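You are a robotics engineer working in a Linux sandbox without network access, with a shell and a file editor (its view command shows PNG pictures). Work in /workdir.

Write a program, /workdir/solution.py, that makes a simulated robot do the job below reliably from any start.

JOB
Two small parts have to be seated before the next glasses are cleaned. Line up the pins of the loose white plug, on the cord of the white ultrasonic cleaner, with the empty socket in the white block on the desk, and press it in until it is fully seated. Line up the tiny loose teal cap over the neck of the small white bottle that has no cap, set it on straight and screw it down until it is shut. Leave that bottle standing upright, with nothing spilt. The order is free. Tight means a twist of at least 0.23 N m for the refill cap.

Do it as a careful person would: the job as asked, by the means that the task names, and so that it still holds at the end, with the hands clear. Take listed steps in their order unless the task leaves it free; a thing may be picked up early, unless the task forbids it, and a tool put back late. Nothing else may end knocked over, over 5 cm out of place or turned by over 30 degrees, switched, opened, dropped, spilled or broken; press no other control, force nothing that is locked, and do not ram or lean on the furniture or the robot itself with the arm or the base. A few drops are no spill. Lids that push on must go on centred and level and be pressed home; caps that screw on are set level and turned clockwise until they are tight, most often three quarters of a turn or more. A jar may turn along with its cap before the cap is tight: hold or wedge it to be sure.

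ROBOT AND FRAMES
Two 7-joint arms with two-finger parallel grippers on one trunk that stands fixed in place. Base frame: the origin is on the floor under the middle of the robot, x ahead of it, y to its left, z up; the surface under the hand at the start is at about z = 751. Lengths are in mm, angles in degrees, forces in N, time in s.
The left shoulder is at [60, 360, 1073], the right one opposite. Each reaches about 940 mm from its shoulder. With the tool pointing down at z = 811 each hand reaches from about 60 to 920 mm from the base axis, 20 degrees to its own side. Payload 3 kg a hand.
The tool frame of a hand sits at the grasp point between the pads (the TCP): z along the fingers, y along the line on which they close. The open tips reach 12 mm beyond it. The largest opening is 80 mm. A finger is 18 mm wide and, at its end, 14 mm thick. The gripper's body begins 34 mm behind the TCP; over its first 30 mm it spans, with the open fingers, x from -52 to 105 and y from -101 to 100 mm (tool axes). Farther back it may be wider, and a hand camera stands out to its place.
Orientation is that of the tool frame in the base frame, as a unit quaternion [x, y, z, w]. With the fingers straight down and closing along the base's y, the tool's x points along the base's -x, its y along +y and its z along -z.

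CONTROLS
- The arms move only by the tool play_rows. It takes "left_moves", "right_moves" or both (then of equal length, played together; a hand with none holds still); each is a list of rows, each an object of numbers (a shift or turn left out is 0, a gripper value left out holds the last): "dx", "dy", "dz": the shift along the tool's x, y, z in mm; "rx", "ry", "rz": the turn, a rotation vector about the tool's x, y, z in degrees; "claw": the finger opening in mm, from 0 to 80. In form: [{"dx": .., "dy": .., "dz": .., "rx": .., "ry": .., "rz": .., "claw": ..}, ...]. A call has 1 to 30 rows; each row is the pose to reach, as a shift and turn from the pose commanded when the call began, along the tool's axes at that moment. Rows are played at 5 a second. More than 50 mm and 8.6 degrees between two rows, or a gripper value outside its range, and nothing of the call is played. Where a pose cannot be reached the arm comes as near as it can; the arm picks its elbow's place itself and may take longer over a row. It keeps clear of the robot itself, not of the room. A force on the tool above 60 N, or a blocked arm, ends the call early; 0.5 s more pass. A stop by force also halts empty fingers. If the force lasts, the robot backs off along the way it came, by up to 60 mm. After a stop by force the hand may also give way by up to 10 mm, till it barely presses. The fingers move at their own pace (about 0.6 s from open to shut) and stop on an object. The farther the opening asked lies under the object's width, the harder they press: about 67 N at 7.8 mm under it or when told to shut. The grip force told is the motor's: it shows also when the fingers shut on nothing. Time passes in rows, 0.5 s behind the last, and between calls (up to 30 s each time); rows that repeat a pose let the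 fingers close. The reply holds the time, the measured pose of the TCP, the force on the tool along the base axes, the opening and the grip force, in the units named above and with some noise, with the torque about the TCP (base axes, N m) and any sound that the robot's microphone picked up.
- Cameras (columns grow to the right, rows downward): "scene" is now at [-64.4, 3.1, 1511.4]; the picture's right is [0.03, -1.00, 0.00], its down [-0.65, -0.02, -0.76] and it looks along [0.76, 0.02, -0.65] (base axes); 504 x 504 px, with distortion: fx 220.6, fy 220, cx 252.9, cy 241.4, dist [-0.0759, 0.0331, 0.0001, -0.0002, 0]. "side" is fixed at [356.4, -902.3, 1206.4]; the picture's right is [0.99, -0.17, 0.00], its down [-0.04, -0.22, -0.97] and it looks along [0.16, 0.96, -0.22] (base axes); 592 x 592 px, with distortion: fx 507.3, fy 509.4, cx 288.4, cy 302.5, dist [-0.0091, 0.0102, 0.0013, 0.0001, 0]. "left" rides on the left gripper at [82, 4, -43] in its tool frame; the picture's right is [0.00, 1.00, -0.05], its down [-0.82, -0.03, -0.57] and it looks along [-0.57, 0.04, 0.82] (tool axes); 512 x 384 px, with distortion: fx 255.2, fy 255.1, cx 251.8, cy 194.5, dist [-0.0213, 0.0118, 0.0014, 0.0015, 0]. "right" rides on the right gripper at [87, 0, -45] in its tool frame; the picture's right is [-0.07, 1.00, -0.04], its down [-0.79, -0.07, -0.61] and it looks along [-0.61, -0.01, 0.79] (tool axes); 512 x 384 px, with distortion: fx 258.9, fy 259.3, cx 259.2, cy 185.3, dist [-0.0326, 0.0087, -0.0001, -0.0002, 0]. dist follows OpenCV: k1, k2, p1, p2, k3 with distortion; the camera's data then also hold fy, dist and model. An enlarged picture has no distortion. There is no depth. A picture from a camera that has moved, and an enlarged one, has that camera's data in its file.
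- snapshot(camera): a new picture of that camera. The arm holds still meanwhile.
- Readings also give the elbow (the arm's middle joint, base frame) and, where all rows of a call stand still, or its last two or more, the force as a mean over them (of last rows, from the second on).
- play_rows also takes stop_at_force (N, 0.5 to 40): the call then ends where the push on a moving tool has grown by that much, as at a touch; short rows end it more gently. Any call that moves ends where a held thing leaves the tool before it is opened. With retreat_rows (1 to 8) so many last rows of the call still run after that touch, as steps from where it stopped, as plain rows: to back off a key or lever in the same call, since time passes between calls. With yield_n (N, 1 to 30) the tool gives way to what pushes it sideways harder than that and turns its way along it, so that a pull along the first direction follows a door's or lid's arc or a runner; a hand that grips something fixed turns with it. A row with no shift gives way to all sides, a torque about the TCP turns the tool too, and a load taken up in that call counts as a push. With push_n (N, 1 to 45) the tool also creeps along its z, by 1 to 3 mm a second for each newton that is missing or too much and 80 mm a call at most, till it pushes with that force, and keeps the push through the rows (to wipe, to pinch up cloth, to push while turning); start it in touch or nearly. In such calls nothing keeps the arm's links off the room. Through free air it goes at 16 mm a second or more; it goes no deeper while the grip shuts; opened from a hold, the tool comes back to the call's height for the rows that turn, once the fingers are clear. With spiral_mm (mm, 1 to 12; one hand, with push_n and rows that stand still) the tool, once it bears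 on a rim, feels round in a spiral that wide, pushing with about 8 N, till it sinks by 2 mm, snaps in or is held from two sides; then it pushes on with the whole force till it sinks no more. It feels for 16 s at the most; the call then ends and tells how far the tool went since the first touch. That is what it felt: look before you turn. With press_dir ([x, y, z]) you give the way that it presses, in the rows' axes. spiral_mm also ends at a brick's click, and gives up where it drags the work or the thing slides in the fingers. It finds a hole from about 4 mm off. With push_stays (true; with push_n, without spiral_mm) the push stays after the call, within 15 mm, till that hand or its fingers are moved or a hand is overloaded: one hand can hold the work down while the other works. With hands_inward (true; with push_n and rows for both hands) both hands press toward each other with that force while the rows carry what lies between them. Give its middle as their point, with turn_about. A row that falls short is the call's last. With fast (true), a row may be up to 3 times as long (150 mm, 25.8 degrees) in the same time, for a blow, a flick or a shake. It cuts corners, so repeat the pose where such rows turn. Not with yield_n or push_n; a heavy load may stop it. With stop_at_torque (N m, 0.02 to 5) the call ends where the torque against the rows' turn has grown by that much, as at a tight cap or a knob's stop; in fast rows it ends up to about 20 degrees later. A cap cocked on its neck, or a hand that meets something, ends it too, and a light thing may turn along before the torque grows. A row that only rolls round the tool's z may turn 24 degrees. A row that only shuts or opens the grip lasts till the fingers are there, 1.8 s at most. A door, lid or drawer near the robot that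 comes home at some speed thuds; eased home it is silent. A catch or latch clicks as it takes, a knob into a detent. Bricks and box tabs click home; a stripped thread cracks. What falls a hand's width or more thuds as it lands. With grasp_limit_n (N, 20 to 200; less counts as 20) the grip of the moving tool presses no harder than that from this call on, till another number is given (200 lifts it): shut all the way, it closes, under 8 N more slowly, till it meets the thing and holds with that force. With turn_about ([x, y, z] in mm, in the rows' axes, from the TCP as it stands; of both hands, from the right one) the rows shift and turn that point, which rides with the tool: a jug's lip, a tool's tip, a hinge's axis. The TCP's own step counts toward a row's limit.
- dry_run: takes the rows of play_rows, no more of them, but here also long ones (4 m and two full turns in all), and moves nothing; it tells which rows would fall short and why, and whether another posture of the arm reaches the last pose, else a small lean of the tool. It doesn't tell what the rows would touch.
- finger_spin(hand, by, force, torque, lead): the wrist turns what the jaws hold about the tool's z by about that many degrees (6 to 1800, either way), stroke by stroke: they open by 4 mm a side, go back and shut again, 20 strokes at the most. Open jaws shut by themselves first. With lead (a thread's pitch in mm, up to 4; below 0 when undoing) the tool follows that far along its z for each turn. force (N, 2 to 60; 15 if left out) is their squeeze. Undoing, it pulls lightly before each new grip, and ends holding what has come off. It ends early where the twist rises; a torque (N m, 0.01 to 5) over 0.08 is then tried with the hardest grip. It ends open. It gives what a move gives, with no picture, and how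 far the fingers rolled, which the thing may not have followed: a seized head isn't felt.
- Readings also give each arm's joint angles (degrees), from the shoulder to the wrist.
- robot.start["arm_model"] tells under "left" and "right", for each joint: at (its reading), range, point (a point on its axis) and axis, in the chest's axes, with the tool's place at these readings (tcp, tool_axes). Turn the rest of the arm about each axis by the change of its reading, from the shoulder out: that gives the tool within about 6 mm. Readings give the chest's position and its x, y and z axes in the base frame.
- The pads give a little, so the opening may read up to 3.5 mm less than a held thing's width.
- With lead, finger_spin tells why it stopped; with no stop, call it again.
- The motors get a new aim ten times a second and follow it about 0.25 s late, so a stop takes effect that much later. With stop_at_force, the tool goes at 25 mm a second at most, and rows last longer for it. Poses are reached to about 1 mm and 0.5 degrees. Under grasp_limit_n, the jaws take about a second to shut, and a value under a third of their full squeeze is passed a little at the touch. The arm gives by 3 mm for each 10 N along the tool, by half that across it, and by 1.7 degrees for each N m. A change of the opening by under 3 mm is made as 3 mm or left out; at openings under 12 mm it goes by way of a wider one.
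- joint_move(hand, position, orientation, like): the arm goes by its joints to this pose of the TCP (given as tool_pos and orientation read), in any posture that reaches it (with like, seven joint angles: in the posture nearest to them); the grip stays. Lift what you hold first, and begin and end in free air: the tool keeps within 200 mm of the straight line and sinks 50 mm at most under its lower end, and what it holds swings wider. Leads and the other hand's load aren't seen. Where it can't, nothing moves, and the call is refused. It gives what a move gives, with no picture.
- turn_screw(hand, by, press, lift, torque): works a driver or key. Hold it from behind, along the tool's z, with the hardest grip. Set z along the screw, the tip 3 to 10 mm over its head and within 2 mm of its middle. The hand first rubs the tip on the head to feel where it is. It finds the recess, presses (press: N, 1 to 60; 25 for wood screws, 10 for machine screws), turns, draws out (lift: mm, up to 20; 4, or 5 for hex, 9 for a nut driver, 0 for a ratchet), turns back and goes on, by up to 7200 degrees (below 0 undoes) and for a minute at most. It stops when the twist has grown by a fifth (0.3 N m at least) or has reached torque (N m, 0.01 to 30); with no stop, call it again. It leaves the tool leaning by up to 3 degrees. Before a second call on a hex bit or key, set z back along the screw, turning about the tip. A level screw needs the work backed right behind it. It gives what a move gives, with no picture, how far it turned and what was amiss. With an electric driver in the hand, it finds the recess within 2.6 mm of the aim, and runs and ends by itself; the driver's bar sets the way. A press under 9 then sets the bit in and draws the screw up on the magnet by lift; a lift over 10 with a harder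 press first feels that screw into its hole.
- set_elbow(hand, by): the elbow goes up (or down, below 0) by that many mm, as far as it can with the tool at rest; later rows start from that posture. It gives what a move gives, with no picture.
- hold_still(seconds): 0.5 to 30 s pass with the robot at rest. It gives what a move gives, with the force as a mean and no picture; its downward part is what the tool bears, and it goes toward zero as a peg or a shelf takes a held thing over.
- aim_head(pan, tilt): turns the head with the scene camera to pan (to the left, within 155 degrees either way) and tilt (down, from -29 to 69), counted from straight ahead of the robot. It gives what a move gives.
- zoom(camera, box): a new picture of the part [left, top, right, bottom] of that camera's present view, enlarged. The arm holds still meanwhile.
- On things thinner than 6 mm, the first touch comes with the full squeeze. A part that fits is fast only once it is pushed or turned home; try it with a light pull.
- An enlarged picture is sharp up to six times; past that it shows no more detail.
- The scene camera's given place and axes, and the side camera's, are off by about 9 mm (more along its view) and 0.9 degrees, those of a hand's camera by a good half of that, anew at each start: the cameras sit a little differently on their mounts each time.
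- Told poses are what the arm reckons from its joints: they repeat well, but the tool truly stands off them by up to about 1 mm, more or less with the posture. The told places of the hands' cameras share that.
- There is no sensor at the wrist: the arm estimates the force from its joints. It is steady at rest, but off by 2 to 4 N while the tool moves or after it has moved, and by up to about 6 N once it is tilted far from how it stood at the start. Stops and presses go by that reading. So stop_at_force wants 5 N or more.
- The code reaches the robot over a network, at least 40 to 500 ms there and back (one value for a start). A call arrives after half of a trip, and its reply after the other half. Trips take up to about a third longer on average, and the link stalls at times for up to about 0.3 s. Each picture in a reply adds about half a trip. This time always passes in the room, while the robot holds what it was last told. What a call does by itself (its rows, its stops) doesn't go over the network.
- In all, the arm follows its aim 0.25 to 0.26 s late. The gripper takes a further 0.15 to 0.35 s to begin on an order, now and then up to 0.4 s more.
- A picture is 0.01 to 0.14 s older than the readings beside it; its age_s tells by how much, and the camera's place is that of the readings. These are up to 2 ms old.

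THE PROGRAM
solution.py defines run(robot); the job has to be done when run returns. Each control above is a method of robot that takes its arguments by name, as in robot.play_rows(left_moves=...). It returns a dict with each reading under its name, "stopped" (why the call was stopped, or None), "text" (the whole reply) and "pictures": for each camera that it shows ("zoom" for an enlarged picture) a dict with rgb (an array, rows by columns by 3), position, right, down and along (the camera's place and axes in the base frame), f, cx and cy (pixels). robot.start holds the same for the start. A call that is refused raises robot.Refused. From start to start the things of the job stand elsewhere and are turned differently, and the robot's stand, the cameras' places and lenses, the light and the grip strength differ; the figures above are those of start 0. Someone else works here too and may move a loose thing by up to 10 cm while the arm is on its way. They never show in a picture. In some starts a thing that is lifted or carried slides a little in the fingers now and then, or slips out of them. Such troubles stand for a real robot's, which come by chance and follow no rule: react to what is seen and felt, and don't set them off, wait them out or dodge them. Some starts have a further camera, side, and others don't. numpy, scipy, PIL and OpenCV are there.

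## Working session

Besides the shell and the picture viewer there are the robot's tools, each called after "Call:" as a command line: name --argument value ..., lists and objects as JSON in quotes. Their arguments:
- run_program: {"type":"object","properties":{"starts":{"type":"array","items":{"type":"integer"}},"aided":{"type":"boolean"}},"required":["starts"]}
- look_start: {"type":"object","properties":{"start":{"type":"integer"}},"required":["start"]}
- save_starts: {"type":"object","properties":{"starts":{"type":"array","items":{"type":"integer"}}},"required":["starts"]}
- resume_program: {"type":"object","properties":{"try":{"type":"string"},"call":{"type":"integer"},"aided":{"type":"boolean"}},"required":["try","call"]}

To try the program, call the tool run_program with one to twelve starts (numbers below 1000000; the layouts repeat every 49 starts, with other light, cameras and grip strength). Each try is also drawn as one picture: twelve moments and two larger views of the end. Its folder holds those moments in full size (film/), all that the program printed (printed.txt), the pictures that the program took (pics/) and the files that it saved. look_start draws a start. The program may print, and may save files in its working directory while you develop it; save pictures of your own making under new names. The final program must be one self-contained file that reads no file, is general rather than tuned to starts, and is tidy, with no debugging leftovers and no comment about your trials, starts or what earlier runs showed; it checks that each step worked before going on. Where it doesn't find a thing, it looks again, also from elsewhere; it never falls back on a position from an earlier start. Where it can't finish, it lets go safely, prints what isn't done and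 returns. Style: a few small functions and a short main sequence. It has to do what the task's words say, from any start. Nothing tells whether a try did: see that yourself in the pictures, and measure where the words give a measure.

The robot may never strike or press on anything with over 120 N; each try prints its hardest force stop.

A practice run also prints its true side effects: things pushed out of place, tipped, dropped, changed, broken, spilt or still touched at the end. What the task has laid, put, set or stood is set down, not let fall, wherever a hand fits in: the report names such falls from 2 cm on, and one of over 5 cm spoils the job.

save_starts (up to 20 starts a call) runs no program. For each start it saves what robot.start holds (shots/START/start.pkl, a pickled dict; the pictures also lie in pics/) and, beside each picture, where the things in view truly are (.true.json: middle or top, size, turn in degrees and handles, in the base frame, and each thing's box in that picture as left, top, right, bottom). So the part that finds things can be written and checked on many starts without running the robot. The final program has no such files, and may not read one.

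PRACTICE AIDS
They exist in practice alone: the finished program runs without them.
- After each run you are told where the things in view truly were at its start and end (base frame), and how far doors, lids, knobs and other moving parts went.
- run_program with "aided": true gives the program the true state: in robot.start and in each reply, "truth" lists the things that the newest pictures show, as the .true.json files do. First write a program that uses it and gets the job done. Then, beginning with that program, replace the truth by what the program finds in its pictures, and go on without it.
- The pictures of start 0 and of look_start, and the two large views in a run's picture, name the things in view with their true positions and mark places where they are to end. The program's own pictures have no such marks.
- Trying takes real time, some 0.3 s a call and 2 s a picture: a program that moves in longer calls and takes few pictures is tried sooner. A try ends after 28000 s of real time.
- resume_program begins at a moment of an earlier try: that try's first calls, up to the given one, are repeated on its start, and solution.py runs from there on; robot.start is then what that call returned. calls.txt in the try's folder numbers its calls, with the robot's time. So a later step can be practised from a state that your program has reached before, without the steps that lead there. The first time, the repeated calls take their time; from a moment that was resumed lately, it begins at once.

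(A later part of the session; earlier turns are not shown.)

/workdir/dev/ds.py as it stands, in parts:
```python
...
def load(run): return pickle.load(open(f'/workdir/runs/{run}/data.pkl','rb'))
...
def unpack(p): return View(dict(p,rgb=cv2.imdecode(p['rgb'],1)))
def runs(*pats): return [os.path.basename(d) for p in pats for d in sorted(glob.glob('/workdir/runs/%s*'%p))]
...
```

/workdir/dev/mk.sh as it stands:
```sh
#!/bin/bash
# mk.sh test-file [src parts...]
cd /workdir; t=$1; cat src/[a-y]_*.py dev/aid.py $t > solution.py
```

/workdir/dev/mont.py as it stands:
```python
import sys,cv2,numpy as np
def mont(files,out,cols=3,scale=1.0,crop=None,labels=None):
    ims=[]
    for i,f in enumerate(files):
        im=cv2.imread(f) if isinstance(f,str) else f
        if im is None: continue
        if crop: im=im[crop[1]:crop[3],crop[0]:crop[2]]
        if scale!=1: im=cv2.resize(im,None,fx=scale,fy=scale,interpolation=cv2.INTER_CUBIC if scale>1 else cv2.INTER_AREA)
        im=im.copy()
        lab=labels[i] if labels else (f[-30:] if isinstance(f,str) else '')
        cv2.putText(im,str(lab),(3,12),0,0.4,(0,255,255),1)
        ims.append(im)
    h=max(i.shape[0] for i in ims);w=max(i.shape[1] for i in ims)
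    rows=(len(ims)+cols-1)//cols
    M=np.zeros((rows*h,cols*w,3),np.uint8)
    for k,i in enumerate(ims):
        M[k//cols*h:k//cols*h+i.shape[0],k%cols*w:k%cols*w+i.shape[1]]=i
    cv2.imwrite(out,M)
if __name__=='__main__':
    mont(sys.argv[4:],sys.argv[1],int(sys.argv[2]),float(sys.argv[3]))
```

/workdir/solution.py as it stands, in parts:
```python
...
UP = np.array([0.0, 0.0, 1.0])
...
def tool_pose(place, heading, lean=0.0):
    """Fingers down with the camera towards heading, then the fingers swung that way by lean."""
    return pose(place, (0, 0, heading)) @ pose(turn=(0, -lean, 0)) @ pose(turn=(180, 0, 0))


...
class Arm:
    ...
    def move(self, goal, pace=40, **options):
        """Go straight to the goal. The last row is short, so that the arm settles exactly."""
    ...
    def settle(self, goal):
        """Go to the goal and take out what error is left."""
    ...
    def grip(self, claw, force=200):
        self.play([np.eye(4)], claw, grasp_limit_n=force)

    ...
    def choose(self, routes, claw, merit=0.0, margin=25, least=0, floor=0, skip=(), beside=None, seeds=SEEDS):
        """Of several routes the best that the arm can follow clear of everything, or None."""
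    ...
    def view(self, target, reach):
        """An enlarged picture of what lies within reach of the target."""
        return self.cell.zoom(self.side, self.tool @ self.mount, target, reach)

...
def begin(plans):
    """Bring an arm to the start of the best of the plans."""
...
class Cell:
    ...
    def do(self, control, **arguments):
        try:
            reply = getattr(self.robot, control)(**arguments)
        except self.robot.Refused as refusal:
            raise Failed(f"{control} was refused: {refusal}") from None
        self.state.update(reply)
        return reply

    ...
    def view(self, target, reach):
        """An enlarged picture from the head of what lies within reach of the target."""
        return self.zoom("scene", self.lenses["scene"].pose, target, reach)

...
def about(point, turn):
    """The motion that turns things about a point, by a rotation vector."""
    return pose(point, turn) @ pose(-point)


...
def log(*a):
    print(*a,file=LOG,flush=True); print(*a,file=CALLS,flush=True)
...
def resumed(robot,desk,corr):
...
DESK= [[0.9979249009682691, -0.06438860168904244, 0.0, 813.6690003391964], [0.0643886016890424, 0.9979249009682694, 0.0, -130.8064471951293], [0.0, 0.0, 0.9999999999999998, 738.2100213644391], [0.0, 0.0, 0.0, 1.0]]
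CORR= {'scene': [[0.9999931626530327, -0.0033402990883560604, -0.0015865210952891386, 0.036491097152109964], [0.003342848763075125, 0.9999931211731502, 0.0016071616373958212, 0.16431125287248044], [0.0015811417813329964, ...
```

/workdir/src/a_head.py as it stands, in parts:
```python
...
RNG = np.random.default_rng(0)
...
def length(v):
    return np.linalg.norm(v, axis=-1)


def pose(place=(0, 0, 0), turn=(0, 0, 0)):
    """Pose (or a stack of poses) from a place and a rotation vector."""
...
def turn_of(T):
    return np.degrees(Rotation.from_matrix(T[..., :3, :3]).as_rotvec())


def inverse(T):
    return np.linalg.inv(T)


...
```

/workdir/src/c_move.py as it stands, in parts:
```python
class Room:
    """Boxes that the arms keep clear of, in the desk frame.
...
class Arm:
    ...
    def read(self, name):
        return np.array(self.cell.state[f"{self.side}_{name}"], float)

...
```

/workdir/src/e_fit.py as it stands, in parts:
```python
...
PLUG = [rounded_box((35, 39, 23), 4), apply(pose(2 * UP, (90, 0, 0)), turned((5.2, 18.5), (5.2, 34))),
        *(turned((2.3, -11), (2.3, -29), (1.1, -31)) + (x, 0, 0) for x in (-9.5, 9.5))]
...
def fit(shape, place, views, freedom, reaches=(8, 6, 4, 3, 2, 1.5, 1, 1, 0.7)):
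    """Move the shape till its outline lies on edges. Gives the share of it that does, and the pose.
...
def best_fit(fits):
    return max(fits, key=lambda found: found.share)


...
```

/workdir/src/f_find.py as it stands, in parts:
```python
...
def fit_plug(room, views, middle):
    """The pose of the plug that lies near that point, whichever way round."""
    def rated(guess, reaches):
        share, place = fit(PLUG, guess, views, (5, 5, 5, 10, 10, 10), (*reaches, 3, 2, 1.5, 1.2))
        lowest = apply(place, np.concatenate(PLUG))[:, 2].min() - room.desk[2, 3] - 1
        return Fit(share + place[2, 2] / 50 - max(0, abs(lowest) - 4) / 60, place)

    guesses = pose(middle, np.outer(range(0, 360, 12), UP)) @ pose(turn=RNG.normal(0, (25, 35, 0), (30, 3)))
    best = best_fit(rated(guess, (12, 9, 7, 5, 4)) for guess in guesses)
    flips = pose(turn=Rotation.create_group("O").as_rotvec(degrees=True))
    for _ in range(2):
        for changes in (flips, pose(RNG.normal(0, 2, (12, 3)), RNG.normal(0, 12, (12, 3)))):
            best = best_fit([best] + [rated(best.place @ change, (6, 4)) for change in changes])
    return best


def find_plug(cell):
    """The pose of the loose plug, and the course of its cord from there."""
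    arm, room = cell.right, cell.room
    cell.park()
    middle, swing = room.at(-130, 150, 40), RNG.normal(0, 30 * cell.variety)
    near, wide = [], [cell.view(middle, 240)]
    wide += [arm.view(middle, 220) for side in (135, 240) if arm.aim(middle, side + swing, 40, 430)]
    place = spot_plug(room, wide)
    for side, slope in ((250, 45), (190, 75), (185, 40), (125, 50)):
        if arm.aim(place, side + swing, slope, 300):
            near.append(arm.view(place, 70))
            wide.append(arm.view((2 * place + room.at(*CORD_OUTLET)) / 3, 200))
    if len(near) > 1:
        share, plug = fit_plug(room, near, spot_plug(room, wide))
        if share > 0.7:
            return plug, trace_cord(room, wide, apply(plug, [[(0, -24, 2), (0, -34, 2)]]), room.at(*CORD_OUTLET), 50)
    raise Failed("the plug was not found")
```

View /tmp/m.png

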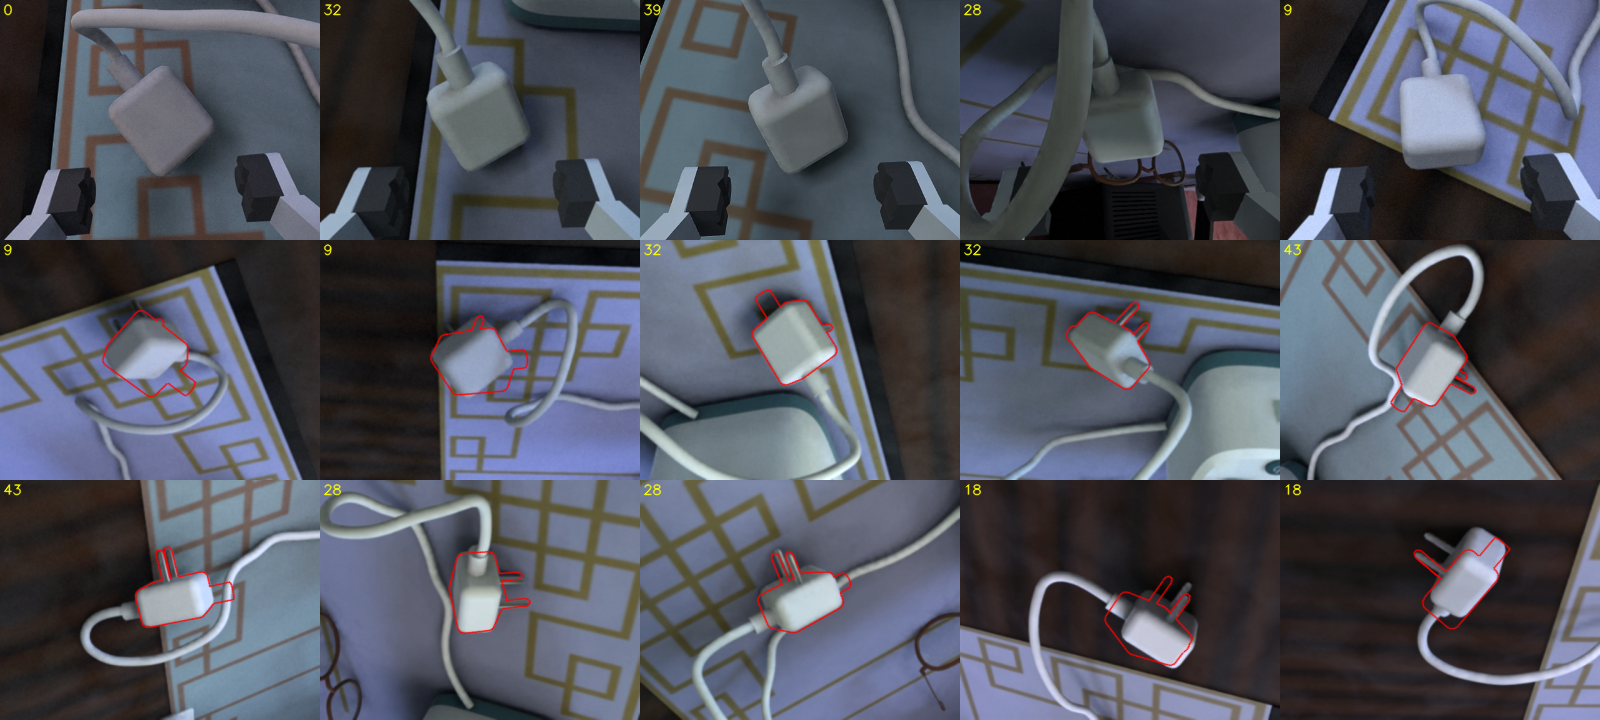

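```bash
cd /workdir && python - <<'E'
s=open('src/f_find.py').read()
a=s.index('    guesses = pose(middle, np.outer'); b=s.index('def find_plug')
s=s[:a]+'''    guesses = pose(RNG.normal(middle, 4, (50, 3)), RNG.normal(0, 90, (50, 3)))
    best = best_fit(fit(PLUG[:1], guess, views, (5, 5, 5, 12, 12, 12), (16, 12, 10, 8, 6, 5, 4, 3, 3)) for guess in guesses)
    flips = pose(turn=Rotation.create_group("O").as_rotvec(degrees=True))
    for changes in (flips, pose(RNG.normal(0, 2, (16, 3)), RNG.normal(0, 12, (16, 3))), flips):
        best = best_fit(rated(guess) for guess in (best.place, *best.place @ changes))
    return best


'''+s[b:]
s=s.replace("def rated(guess, reaches):","def rated(guess):").replace("(*reaches, 3, 2, 1.5, 1.2))\n        lowest","(6, 5, 4, 3, 2, 1.5, 1.2))\n        lowest")
open('src/f_find.py','w').write(s)
E
cat > /tmp/c.py <<'E'
exec(open('/workdir/dev/ds.py').read())
for r in runs(*sys.argv[1:]):
    D=load(r); room=Room(); room.desk=D['desk']; t0=time.time(); print(r,end=' ')
    for f in D['fit_plug']:
        sh,P=fit_plug(room,[unpack(v) for v in f['views']],f['middle'])
        print('%.2f>%.2f(%d,%d)'%(f['r'][0],sh,length(turn_of(inverse(P)@f['r'][1])),length(P[:3,3]-f['middle'])),end=' ')
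    print('%.0fs'%(time.time()-t0),flush=True)
E
export OMP_NUM_THREADS=1; (python /tmp/c.py 041_start0 041_start1 041_start2 > /tmp/o1 2>&1 & python /tmp/c.py 041_start3 041_start4 041_start9 > /tmp/o2 2>&1; wait); cat /tmp/o1 /tmp/o2
```

```text
041_start0 0.90>0.89(1,10) 0.90>0.90(0,9) 0.94>0.94(0,6) 0.93>0.92(0,6) 0.93>0.93(0,6) 18s
041_start18 0.92>0.93(0,10) 0.98>0.97(0,14) 0.39>0.98(140,14) 0.98>0.97(0,12) 0.32>0.95(141,21) 19s
041_start28 0.97>0.97(0,11) 0.59>0.94(170,16) 0.96>0.95(0,10) 0.97>0.97(0,14) 0.97>0.97(0,11) 0.97>0.96(0,10) 23s
041_start32 0.89>0.96(179,16) 0.95>0.96(0,15) 7s
041_start36 0.95>0.95(0,15) 0.98>0.98(0,9) 7s
041_start37 0.93>0.93(0,11) -0.02>-0.03(23,1) -0.01>0.00(172,5) 7s
041_start39 0.94>0.94(0,11) 0.92>0.92(0,8) 7s
041_start43 0.94>0.93(0,7) 0.97>0.96(0,12) 0.89>0.95(179,11) 0.84>0.97(176,13) 0.94>0.93(0,13) 0.98>0.98(0,7) 22s
041_start9 0.73>0.98(46,7) 0.96>0.96(0,11) 0.99>0.99(0,12) 0.98>0.98(0,12) 15s
```

```bash
cd /workdir && cat > dev/mkr.sh <<'E'
#!/bin/bash
# mkr.sh test-file run-folder [index of the plug state]
cd /workdir; dev/mk.sh $1
python - $2 ${3:-0} >> solution.py <<'PY'
import sys,pickle
D=pickle.load(open(f'/workdir/runs/{sys.argv[1]}/data.pkl','rb'))
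print('DESK=',D['desk'].tolist()); print('CORR=',{k:v.tolist() for k,v in D['corr'].items()})
if 'cord' in D:
    e=D['cord'][int(sys.argv[2])]; print('BOTTLE0=',[[float(x) for x in p] for p in e['boxes']['bottle']])
    if 'plug' in e: print('PLUG0=np.array(',e['plug'].tolist(),')'); print('CORD0=np.array(',e['r'].round(1).tolist(),')')
PY
E
cat > dev/t4.py <<'E'
def run(robot):
    cell=resumed(robot,DESK,CORR); room=cell.room; arm=cell.right; room.boxes['bottle']=BOTTLE0
    plug=PLUG0; first=True
    for yaw,roll,slant in ((0,20,25),(0,-20,45),(20,0,25),(-20,0,45),(15,15,40),(-15,15,40),(0,27,40),(25,0,40),(-25,0,15),(0,12,40)):
        G=[plug@pose(turn=(0,roll,yaw))@tool_pose((0,0,0),90*w,-slant*w)@pose(-7*UP) for w in (1,-1)]
        if first:
            p=begin([arm.choose([[g@pose(-75*UP),g] for g in G],56)]); w=int(not np.allclose(p.route[1],G[0])); first=False; arm.grip(56)
        g=G[w]; arm.move(g@pose(-45*UP),15); arm.settle(g); arm.grip(0); g1=arm.read('finger_gap')
        v=arm.view(plug[:3,3],45); s,P=fit(PLUG,plug,[v],(3,3,2,8,8,8),(10,8,7,5,4,3,2,1.5,1.5))
        rel=turn_of(inverse(plug@pose(turn=(0,roll,yaw)))@P)
        arm.grip(float(g1+4)); arm.grip(0); log(yaw,roll,slant,'gap',g1,arm.read('finger_gap'),round(s,2),rel)
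        arm.grip(56); arm.move(g@pose(-45*UP),15)
        v=arm.view(plug[:3,3],55); s,plug=best_fit(fit(PLUG,about(plug[:3,3],a*UP)@plug,[v],(3,3,1,4,4,6),(10,8,7,5,4,3,2,1.5,1.5)) for a in (0,15,-15)); log('   ',round(s,2))
    cell.do('aim_head',pan=120,tilt=0)
E
dev/mkr.sh dev/t4.py 041_start9 3
```

```text
(no output)
```

Call:
resume_program --try "041_start9" --call 300

```text
start 9: the program ran to its end; ended at 574 s after 127 calls; force stops 0; side effects: none; picture: runs/044_start9/film.png
truly, at the start (base frame, mm): ultrasonic cleaner plug middle [730.0, -92.0, 775.0], turned -149.0 degrees; socket middle [972.0, -150.0, 834.0], turned -88.0 degrees; refill bottle middle [457.0, 129.0, 806.0], turned 178.0 degrees; cleaner start button middle [712.0, 175.0, 838.0], slid to -0.0 (shut 0.0, open 2.0); cleaner lid middle [771.0, 237.0, 847.0], turned to -0.0 degrees (shut 0.0, open 98.0); refill cap middle [586.0, -63.0, 761.0], turned -104.0 degrees; keyboard middle [953.0, 174.0, 1042.0], turned -86.0 degrees; ultrasonic cleaner middle [760.0, 237.0, 796.0], turned -88.0 degrees; refill cap middle [692.0, 539.0, 855.0], turned -71.0 degrees
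truly, at the end (base frame, mm): ultrasonic cleaner plug middle [775.0, -154.0, 774.0], turned -157.0 degrees; socket middle [972.0, -150.0, 834.0], turned -88.0 degrees; refill bottle middle [457.0, 129.0, 806.0], turned 178.0 degrees; ultrasonic cleaner cord middle [802.0, -17.0, 776.0]; refill cap middle [586.0, -63.0, 761.0], turned -104.0 degrees; top pedestal drawer middle [653.0, -167.0, 508.0], slid to 0.0 (shut 0.0, open 455.0); reading glasses middle [911.0, 143.0, 777.0], turned -80.0 degrees; cleaner start button middle [712.0, 175.0, 838.0], slid to -0.0 (shut 0.0, open 2.0); reading glasses left temple middle [1006.0, 96.0, 776.0], turned to 0.0 degrees (shut 84.0, open 0.0); cleaner lid middle [771.0, 237.0, 847.0], turned to -0.0 degrees (shut 0.0, open 98.0); ultrasonic cleaner middle [760.0, 237.0, 796.0], turned -88.0 degrees; desk lamp middle [1098.0, -341.0, 982.0], turned -108.0 degrees; keyboard middle [953.0, 174.0, 1042.0], turned -86.0 degrees; reading glasses right temple middle [984.0, 221.0, 776.0], turned to 0.0 degrees (shut 88.0, open 0.0)
truly, parts that move: cleaner start button slides from 0 (shut) to 2 (open) mm: -0 at the start, -0 to -0 on the way, -0 at the end; cleaner lid turns from 0 (shut) to 98 (open) degrees: -0 at the start, -0 to -0 on the way, -0 at the end; reading glasses left temple turns from 84 (shut) to 0 (open) degrees: 0 at the start, 0 to 0 on the way, 0 at the end; desk lamp switch slides from 0 (shut) to 2 (open) mm: -0 at the start, -0 to -0 on the way, -0 at the end; reading glasses right temple turns from 88 (shut) to 0 (open) degrees: 0 at the start, 0 to 0 on the way, 0 at the end; top pedestal drawer slides from 0 (shut) to 455 (open) mm: 0 at the start, 0 to 0 on the way, 0 at the end; middle pedestal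 drawer slides from 0 (shut) to 455 (open) mm: 0 at the start, 0 to 0 on the way, 0 at the end
```

```bash
cd /workdir && cat runs/044*/log.txt | cut -c1-150
```

```text
0 20 25 gap 40.8 40.8 0.93 [ -5.93 -11.28   1.68]
    0.99
0 -20 45 gap 41.7 41.8 0.98 [-1.08 21.36  1.11]
   #26 play_ r 460.8 [772.9, -155.7, 798.6] F [-0.3, -0.1, -0.7] Tz -0.05 0.08 gap 55.8 0.1 [ 8. 81. 12. 26.  7. 91. 95.]  ['right hand out of reach, 
    0.98
20 0 25 gap 36.2 36.1 0.54 [  1.98 -15.58 -17.19]
    0.98
-20 0 45 gap 36.0 36.3 0.43 [-11.84  -2.89  24.49]
    0.98
15 15 40 gap 36.0 36.3 0.93 [ -2.34 -13.37   0.02]
    0.98
-15 15 40 gap 36.0 36.0 0.95 [  3.07 -11.99  -0.54]
    0.99
0 27 40 gap 42.0 42.0 0.98 [ -2.05 -25.08   0.17]
    0.98
   #88 play_ r 532.9 [787.8, -159.0, 828.0] F [-0.2, -1.6, -0.1] Tz -0.05 -0.01 gap 56.0 0.1 [ 6. 80. 24. 25. -9. 91. 47.]  ['right hand out of reach,
   #89 play_ r 533.7 [784.1, -158.8, 821.9] F [-0.6, -0.5, -0.5] Tz -0.04 0.0 gap 56.0 0.1 [  6.  81.  24.  23. -10.  92.  47.]  ['right hand out of r
   #90 play_ r 534.5 [781.9, -158.0, 819.7] F [-0.4, -1.2, 0.2] Tz -0.03 -0.01 gap 56.0 0.1 [  6.  80.  23.  25. -10.  91.  47.]  ['right hand out of 
   #91 play_ r 535.3 [779.8, -157.5, 816.4] F [-1.1, -0.1, 0.1] Tz 0.0 -0.01 gap 56.0 0.0 [  7.  83.  23.  20. -10.  94.  47.]  ['right hand out of re
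   #92 play_ r 536.1 [778.7, -157.5, 814.6] F [-0.2, 0.4, 1.0] Tz -0.02 -0.03 gap 56.0 0.0 [  8.  83.  23.  20. -10.  94.  46.]  ['right hand out of r
25 0 40 gap 0.0 0.0 0.81 [  0.96  -3.48 -24.08]
   #98 play_ r 542.6 [778.4, -157.6, 814.8] F [-0.7, -2.0, 1.1] Tz -0.05 -0.21 gap 56.0 0.0 [ 7. 82. 22. 23. -9. 93. 46.]  ['right hand out of reach, 
    0.98
-25 0 15 gap 36.6 36.2 0.57 [-13.29  -2.28  18.35]
    0.99
0 12 40 gap 39.4 39.5 0.98 [  4.81 -10.05   0.56]
    0.98
```

```bash
cd /workdir && wc -l src/*.py && cat src/a_head.py src/b_arm.py
```

```text
   88 src/a_head.py
   64 src/b_arm.py
  283 src/c_move.py
   82 src/d_view.py
   87 src/e_fit.py
  184 src/f_find.py
  174 src/g_cap.py
  131 src/h_plug.py
  147 src/i_plugging.py
   23 src/j_main.py
 1263 total
"""Screw the cap on the refill bottle and plug in the ultrasonic cleaner.

Lengths are in mm and angles in degrees; a pose is a 4 x 4 matrix in the base frame.
"""
import contextlib
import itertools
from collections import namedtuple

import cv2
import numpy as np
from scipy import ndimage
from scipy.optimize import least_squares
from scipy.spatial.distance import cdist
from scipy.spatial.transform import Rotation
from scipy.stats import binom

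UP = np.array([0.0, 0.0, 1.0])
TEAL, WHITE = (-1, 1, 0), (1, 1, -1)
PLUG_CLAW = 56
CORD_OUTLET, CORD_LENGTH = (-165, 292, 16), 380
RNG = np.random.default_rng(0)
SEEDS = np.array([(-a, 20, a, 110, b, 40, c) for a in (-40, 0, 40) for b in (-90, 0, 90) for c in (-130, 40)], float)

Plan = namedtuple("Plan", "worth arm route postures")
Fit = namedtuple("Fit", "share place")


class Failed(Exception):
    """A step could not be done."""


# ---------------------------------------------------------------- geometry

def unit(v):
    return v / np.maximum(np.linalg.norm(v, axis=-1, keepdims=True), 1e-9)


def length(v):
    return np.linalg.norm(v, axis=-1)


def pose(place=(0, 0, 0), turn=(0, 0, 0)):
    """Pose (or a stack of poses) from a place and a rotation vector."""
    place, turn = np.broadcast_arrays(np.asarray(place, float), np.asarray(turn, float))
    T = np.tile(np.eye(4), place.shape[:-1] + (1, 1))
    T[..., :3, :3] = Rotation.from_rotvec(np.radians(turn)).as_matrix()
    T[..., :3, 3] = place
    return T


def turn_of(T):
    return np.degrees(Rotation.from_matrix(T[..., :3, :3]).as_rotvec())


def inverse(T):
    return np.linalg.inv(T)


def apply(T, points):
    points = np.asarray(points, float)
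    if points.ndim == 1:
        return T[..., :3, :3] @ points + T[..., :3, 3]
    return points @ np.swapaxes(T[..., :3, :3], -1, -2) + T[..., None, :3, 3]


def shifted(T, by):
    return pose(by) @ T


def tool_pose(place, heading, lean=0.0):
    """Fingers down with the camera towards heading, then the fingers swung that way by lean."""
    return pose(place, (0, 0, heading)) @ pose(turn=(0, -lean, 0)) @ pose(turn=(180, 0, 0))


def bearing(v):
    return np.degrees(np.arctan2(v[1], v[0]))


def heading_of(tool):
    return bearing(np.cross(UP, tool[:3, 1]))


def between(A, B, shares):
    """Poses on the straight way from A to B."""
    step = inverse(A) @ B
    return [A @ pose(step[..., :3, 3] * s, turn_of(step) * s) for s in shares]


# ---------------------------------------------------------------- arm model and planning

class Kinematics:
    """One arm as a chain of joints, wrapped in spheres. Works on stacks of postures."""

    def __init__(self, model, chest, camera):
        self.zero = np.array(model["at"])
        self.low, self.high = np.array(model["range"]).T
        self.low[3] = 35  # keeps the elbow short of its full stretch
        self.points = np.array(model["point"]) + chest
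        self.axes = unit(np.array(model["axis"]))
        self.cross = np.cross(np.eye(3), self.axes[:, None])
        self.tool = pose(np.array(model["tcp"]) + chest, turn_of(np.array(model["tool_axes"]).T))
        shoulder, elbow, wrist = self.points[[1, 3, 4]]
        back = self.axes[4] * np.sign(self.axes[4] @ (elbow - wrist))
        forearm = ((0, 0, 58), (0, 65, 62), (70, 88, 42), (130, 80, 42), (190, 40, 62), (250, 0, 65), (320, 0, 68))
        self.links = [(4, wrist + b * back + s * self.axes[5], r) for b, s, r in forearm] + [
            (2, elbow, 95), (2, (shoulder + elbow) / 2, 90),
            (0, shoulder, 125), (0, shoulder - 140 * UP, 90), (0, shoulder - 280 * UP, 105)]
        self.hand = np.array(
            [(0, y, -53, 21) for y in np.linspace(-82, 82, 9)] + [(0, y, -80, 30) for y in np.linspace(-75, 75, 7)]
            + [(-38, y, z, 18) for y in (-12, 12) for z in (-54, -72)]
            + [(*apply(camera, (0, 0, -15)), 22), (60, 0, -78, 16)]
            + [(0, 88, -105, 16), (0, 0, -128, 50), (0, -62, -122, 32), (0, 0, -190, 56), (0, 0, -245, 56)])

    def chain(self, Q):
        """The motion of each link away from the model's posture."""
        a = np.radians(Q - self.zero)[..., None, None]
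        R = np.eye(3) + np.sin(a) * self.cross + (1 - np.cos(a)) * (self.cross @ self.cross)
        T = np.tile(np.eye(4), Q.shape + (1, 1))
        T[..., :3, :3] = R
        T[..., :3, 3] = self.points - np.einsum("bjkl,jl->bjk", R, self.points)
        for j in range(1, 7):
            T[:, j] = T[:, j - 1] @ T[:, j]
        return T

    def solve(self, Q, goals, steps=40):
        """Postures near Q that reach the goals, and which of them do."""
        for _ in range(steps):
            T = self.chain(Q)
            tool = T[:, 6] @ self.tool
            miss = np.c_[(goals[..., :3, 3] - tool[:, :3, 3]) / 300,
                         np.radians(turn_of(goals[..., :3, :3] @ tool[:, :3, :3].swapaxes(1, 2)))]
            axes = np.einsum("bjkl,jl->bjk", T[..., :3, :3], self.axes)
            points = np.einsum("bjkl,jl->bjk", T[..., :3, :3], self.points) + T[..., :3, 3]
            J = np.concatenate([np.cross(axes, tool[:, None, :3, 3] - points) / 300, axes], 2)
            step = np.degrees(J @ np.linalg.solve(J.swapaxes(1, 2) @ J + 1e-3 * np.eye(6), miss[..., None]))[..., 0]
            Q = np.clip(Q + step / np.maximum(1, length(step) / 40)[:, None], self.low + 2, self.high - 2)
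        return Q, length(miss) < 2e-3

    def hand_spheres(self, claw):
        """Centres and radii in the tool frame. The fingertips are left out, as they go among the things."""
        hand = np.array([(0, claw / 2 + 14, -22, 13), (0, -claw / 2 - 14, -22, 13), *self.hand])
        return hand[:, :3], hand[:, 3]

    def spheres(self, Q, claw):
        T, (hand, radii) = self.chain(Q), self.hand_spheres(claw)
        centres = [apply(T[:, 6] @ self.tool, hand)] + [apply(T[:, j], [c]) for j, c, _ in self.links]
        return np.concatenate(centres, 1), np.r_[radii, [r for _, _, r in self.links]]

    def slack(self, Q):
        return np.minimum(Q - self.low, self.high - Q).min(-1)
```

```bash
cd /workdir && cat src/c_move.py
```

```text
class Room:
    """Boxes that the arms keep clear of, in the desk frame.

    That frame lies on the desk under the socket's holes, with x into the socket and y to the left.
    """

    def __init__(self):
        self.desk = None
        self.boxes = {
            "shelf": [(-80, 95, 250), (235, 1000, 320)], "shelf end": [(-80, 68, 234), (235, 95, 320)],
            "shelf leg": [(50, 68, 0), (200, 105, 250)], "block": [(0, -54, 0), (70, 54, 128)],
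            "cleaner": [(-252, 290, 0), (-122, 500, 100)], "glasses": [(-52, 229, 0), (-22, 365, 44)],
            "temples": [(-40, 240, 0), (115, 380, 42)],
            "lamp": [(-80, -240, 285), (240, -60, 460)], "monitor": [(70, 400, 320), (170, 1030, 680)],
            "jug": [(-530, 615, 0), (-245, 940, 150)], "left things": [(-300, 545, 0), (235, 1200, 130)],
            "back": [(130, -400, 0), (400, 1200, 250)], "wall": [(240, -900, 0), (400, 1500, 1500)],
            "side wall": [(-1500, -900, 0), (400, -720, 1500)]}

    def at(self, *point):
        return apply(self.desk, point)

    def note_bottle(self, foot):
        """The bottle is kept as its axis; clearance() adds its radius."""
        x, y, _ = apply(inverse(self.desk), foot)
        self.boxes["bottle"] = [(x, y, 0), (x, y, 90)]

    def clearance(self, centres, radii, skip):
        """For each set of spheres, the least gap to the boxes and the least height over the desk."""
        local = apply(inverse(self.desk), centres).astype(np.float32).T.copy()
        gaps = np.inf
        for name, box in self.boxes.items():
            if name not in skip:
                gap = np.sqrt(sum((v - v.clip(low, high)) ** 2 for v, low, high in zip(local, *np.float32(box))))
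                gaps = np.minimum(gaps, gap - 23 * (name == "bottle"))
        return (gaps.T - radii).min(1), (local[2].T - radii).min(1)

    def hides(self, target, eye):
        line = np.linspace(target + unit(eye - target), eye, 100)[None]
        return self.clearance(line, 0, skip=("glasses", "temples", "jug"))[0][0] <= 0


class Arm:
    """One arm: its readings, its moves and the choice of its postures."""

    def __init__(self, cell, side):
        self.cell, self.side, self.width = cell, side, 0
        self.mount = inverse(self.tool) @ cell.lenses[side].pose
        self.kin = Kinematics(cell.state["arm_model"][side], cell.state["chest position"], self.mount)
        self.rest = tool_pose((400, 480 if side == "left" else -480, 1200), 180)

    def read(self, name):
        return np.array(self.cell.state[f"{self.side}_{name}"], float)

    @property
    def tool(self):
        return pose(self.read("tool_pos"), Rotation.from_quat(self.read("orientation")).as_rotvec(degrees=True))

    @property
    def other(self):
        return self.cell.right if self.side == "left" else self.cell.left

    def play(self, steps, claw=None, **options):
        """Play steps given in the tool frame; tells why the call was stopped, if it was."""
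        rows = [dict(zip(("dx", "dy", "dz", "rx", "ry", "rz"), map(float, (*T[:3, 3], *turn_of(T))))) for T in steps]
        if claw is not None:
            rows = [dict(row, claw=claw) for row in rows]
        return self.cell.do("play_rows", **{f"{self.side}_moves": rows}, **options)["stopped"]

    def move(self, goal, pace=40, **options):
        """Go straight to the goal. The last row is short, so that the arm settles exactly."""
        step = inverse(self.tool) @ goal
        way, turn = length(step[:3, 3]), length(turn_of(step))
        count = int(max(way / pace, turn / 8)) + 1
        if count > 28:
            return self.move(between(self.tool, goal, [0.5])[0], pace, **options) or self.move(goal, pace, **options)
        last = 1 / max(way / 2.5, turn / 1.2, 1)
        shares = [*np.linspace(0, 1 - last, count + 1)[1:], 1] if last < 0.5 else [1]
        return self.play(between(np.eye(4), step, shares), **options)

    def settle(self, goal):
        """Go to the goal and take out what error is left."""
        self.move(goal, 20)
        for _ in range(3):
            step = inverse(self.tool) @ goal
            if max(length(step[:3, 3]), length(turn_of(step))) < 0.3:
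                break
            self.play([step @ pose((0, 0, -2.5))] * 2 + [step])

    def grip(self, claw, force=200):
        self.play([np.eye(4)], claw, grasp_limit_n=force)

    def clearance(self, Q, claw, skip=(), beside=None):
        """For each posture, the least gap to the room and the robot, and the least height over the desk."""
        centres, radii = self.kin.spheres(Q, claw)
        gap, height = self.cell.room.clearance(centres[:, :-3], radii[:-3], skip)
        beside = self.other.read("joint angles") if beside is None else beside
        others, sizes = self.other.kin.spheres(beside[None], 60)
        apart = (cdist(centres.reshape(-1, 3), others[0]) - sizes).min(1).reshape(len(Q), -1)
        own = length(centres[:, :-8, None] - centres[:, None, -4:]) - radii[:-8, None] - radii[-4:]
        return np.minimum(gap, np.minimum((apart - radii).min(1), own.min((1, 2)))), height

    def hand_gaps(self, routes, claw, floor=0, skip=()):
        """For each route (a list of poses), the least gap that the hand alone has at its poses."""
        centres, radii = self.kin.hand_spheres(claw)
        gap, height = self.cell.room.clearance(apply(np.reshape(routes, (-1, 4, 4)), centres), radii, skip)
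        return np.minimum(gap, height - floor).reshape(len(routes), -1).min(1)

    def choose(self, routes, claw, merit=0.0, margin=25, least=0, floor=0, skip=(), beside=None, seeds=SEEDS):
        """Of several routes the best that the arm can follow clear of everything, or None."""
        routes, now, gap = np.array(routes), self.read("joint angles"), self.hand_gaps(routes, claw, floor, skip)
        merit = RNG.normal(merit, self.cell.variety, len(routes))
        promise = np.where(gap > least, merit + 2 * np.minimum(gap / margin, 1), -np.inf)
        order, best = np.argsort(-promise)[:min(600, (gap > least).sum())], None
        for batch in (order[k:k + 30] for k in range(0, len(order), 30)):
            if best and best.worth > promise[batch[0]] + 0.3:
                break
            index = np.repeat(batch, len(seeds) + 1)
            Q = np.tile([now, *seeds], (len(batch), 1))[:, None]
            ease = np.full(len(Q), np.inf)
            for step in range(4 * routes.shape[1] - 3):
                goals, = between(routes[index, step // 4], routes[index, (step + 3) // 4], [step % 4 / 4])
                postures, keep = self.kin.solve(Q[:, -1], goals, 5 if step else 20)
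                gap_now, height = self.clearance(postures, claw, skip, beside)
                gap_now = np.minimum(gap_now, height - floor)
                ease = np.minimum(ease, 2 * np.minimum(gap_now / margin, 1) + np.minimum(self.kin.slack(postures) / 20, 1))
                keep &= gap_now > least
                Q, index, ease = np.concatenate([Q, postures[:, None]], 1)[keep], index[keep], ease[keep]
                if not len(Q):
                    break
            worth = ease + merit[index] - length(Q[:, 1, :5:2]) / 400 - length(Q[:, 1] - now) / 600
            best = best_plan([best] + [Plan(w, self, routes[i], q[1::4]) for w, i, q in zip(worth, index, Q)])
        return best

    def rate(self, ways):
        """For chains of postures: their cost, the way covered along each, and how far it stays within safe gaps."""
        Q = ways.reshape(-1, 7)
        gap, height = np.reshape(self.clearance(Q, self.read("finger_gap")), (2, len(ways), -1))
        places = (self.kin.chain(Q)[:, 6] @ self.kin.tool)[:, :3, 3].reshape(len(ways), -1, 3)
        strides = length(np.gradient(places, axis=1)) + 2 * length(np.gradient(ways, axis=1))
        risk = 60 * np.maximum(0, 1 - gap / 90) ** 3 + 30 * np.maximum(0, 1 - height / 160) ** 2
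        run, gap = strides.cumsum(1), np.minimum(gap, height)
        needed = np.minimum(gap[:, :1] + run / 12, gap[:, -1:] + (run[:, -1:] - run) / 12).clip(max=45) - 10
        return (strides * (1 + risk)).sum(1), run, (gap - needed).min(1)

    def way_to(self, goal):
        """Postures that lead to the goal in short stages, well clear of things and high over the desk."""
        curve = binom.pmf(range(5), 4, np.linspace(0, 1, 60)[:, None])
        best = np.linspace(self.read("joint angles"), goal, 5)
        for spread in (0, 35, 50, 70):
            middle = best
            while spread > 4:
                knots = np.tile(best, (32, 1, 1))
                knots[1:, 1:4] = RNG.normal(middle[1:4], spread, (31, 3, 7)).clip(self.kin.low + 5, self.kin.high - 5)
                cost, _, safety = self.rate(curve @ knots)
                knots = knots[np.argsort(cost - 100 * np.minimum(safety, 0))]
                best, middle, spread = knots[0], knots[:6].mean(0), spread * 0.8
            cost, run, safety = (value[0] for value in self.rate(curve @ best[None]))
            if safety > 0 and (spread or cost < 1.3 * run[-1]):
                stops = np.linspace(0, run[-1], int(run[-1] / 220) + 2)[1:]
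                return (curve @ best)[np.searchsorted(run, stops)]
        raise Failed("the arm has no clear way")

    def travel(self, goal):
        """Go to a posture by the joints."""
        for Q in self.way_to(goal):
            T = self.kin.chain(Q[None])[0, 6] @ self.kin.tool
            if self.cell.do("joint_move", hand=self.side, position=T[:3, 3].tolist(), like=Q.tolist(),
                            orientation=Rotation.from_matrix(T[:3, :3]).as_quat().tolist())["stopped"]:
                raise Failed("the arm met something on its way")

    def park(self):
        if length((self.tool - self.rest)[:3, 3]) > 20:
            begin([self.choose([[self.rest]], 80)])

    def view(self, target, reach):
        """An enlarged picture of what lies within reach of the target."""
        return self.cell.zoom(self.side, self.tool @ self.mount, target, reach)

    def aim(self, target, side, slope, distance, rolls=range(-180, 180, 30)):
        """Point the camera at the target from about that side, slope and distance; tells whether it could."""
        for back, drop, swing in itertools.product((0, 50, 110, 190), (0, 12, -12), (0, 20, -20)):
            camera = pose(target, (side + swing + 90) * UP) @ pose(turn=(drop - slope - 90, 0, 0))
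            camera = camera @ pose((0, 0, -distance - back))
            if not self.cell.room.hides(target, camera[:3, 3]):
                routes = [[camera @ pose(turn=roll * UP) @ inverse(self.mount)] for roll in rolls]
                plan = self.choose(routes, 80, margin=80, least=45, floor=65)
                if plan:
                    self.travel(plan.postures[0])
                    return True
        return False

    def approach(self, goal):
        """Go to the goal gently; on meeting something, go back."""
        start = self.tool
        if self.move(goal, 5, stop_at_force=12):
            self.move(start, 15)
            raise Failed("the hand met something on its way")
        self.settle(goal)

    def holds(self):
        return abs(self.read("finger_gap") - self.width) < 4

    def take(self, width, force=200):
        self.width = width
        self.grip(0, force)
        if not self.holds():
            raise Failed("the fingers missed what they should take")

    def carry(self, way):
        for goal in way:
            if self.move(goal, 15) or not self.holds():
                raise Failed("what the hand carried slipped out or got caught")

    def put_down(self, way):
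        """Carry what is held along the way, the last leg of it only till it touches."""
        self.carry(way[:-1])
        self.move(way[-1], 5, stop_at_force=7)

    def press(self, direction, force, **options):
        self.play([np.eye(4)] * 12, push_n=force, press_dir=(direction @ self.tool[:3, :3]).tolist(), **options)

    def withdraw(self, claw, way):
        """Let go and draw back along the fingers, as far as there is room for it."""
        self.grip(claw)
        ways = np.linspace(20, way, 5)
        routes = [[self.tool, self.tool @ pose(-back * UP)] for back in ways]
        plan = self.choose(routes, claw, ways / 50, margin=10, least=-30, floor=-30, skip=["bottle"], seeds=())
        self.move((plan.route if plan else routes[0])[1], 15)


def best_plan(plans):
    return max(filter(None, plans), key=lambda plan: plan.worth, default=None)


def begin(plans):
    """Bring an arm to the start of the best of the plans."""
    plan = best_plan(plans)
    if plan is None:
        raise Failed("no arm can get there")
    plan.arm.other.park()
    plan.arm.travel(plan.postures[0])
    return plan


class Cell:
    """The robot with its newest readings, and the room."""

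    def __init__(self, robot):
        self.robot, self.state, self.room = robot, dict(robot.start), Room()
        self.variety = 0.0  # grows with each new try of a step, so that other plans get their turn
        self.lenses = {name: View(picture) for name, picture in robot.start["pictures"].items()}
        self.corrections = {name: np.eye(4) for name in self.lenses}
        self.arms = self.left, self.right = Arm(self, "left"), Arm(self, "right")

    def do(self, control, **arguments):
        try:
            reply = getattr(self.robot, control)(**arguments)
        except self.robot.Refused as refusal:
            raise Failed(f"{control} was refused: {refusal}") from None
        self.state.update(reply)
        return reply

    def park(self):
        for arm in self.arms:
            arm.park()

    def turn_head(self, pan, tilt):
        self.do("aim_head", pan=pan, tilt=tilt)
        self.lenses["scene"] = View(self.do("snapshot", camera="scene")["pictures"]["scene"])

    def view(self, target, reach):
        """An enlarged picture from the head of what lies within reach of the target."""
        return self.zoom("scene", self.lenses["scene"].pose, target, reach)

    def zoom(self, camera, place, target, reach):
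        lens = self.lenses[camera]
        x, y, depth = apply(inverse(place @ self.corrections[camera]), target)
        half = lens.size * min(0.5, reach * lens.focal / depth / lens.size[1])
        middle = np.clip(lens.middle + lens.focal * np.array([x, y]) / depth, half, lens.size - half)
        box = [int(v) for v in (*(middle - half), *(middle + half))]
        return View(self.do("zoom", camera=camera, box=box)["pictures"]["zoom"], self.corrections[camera])
```

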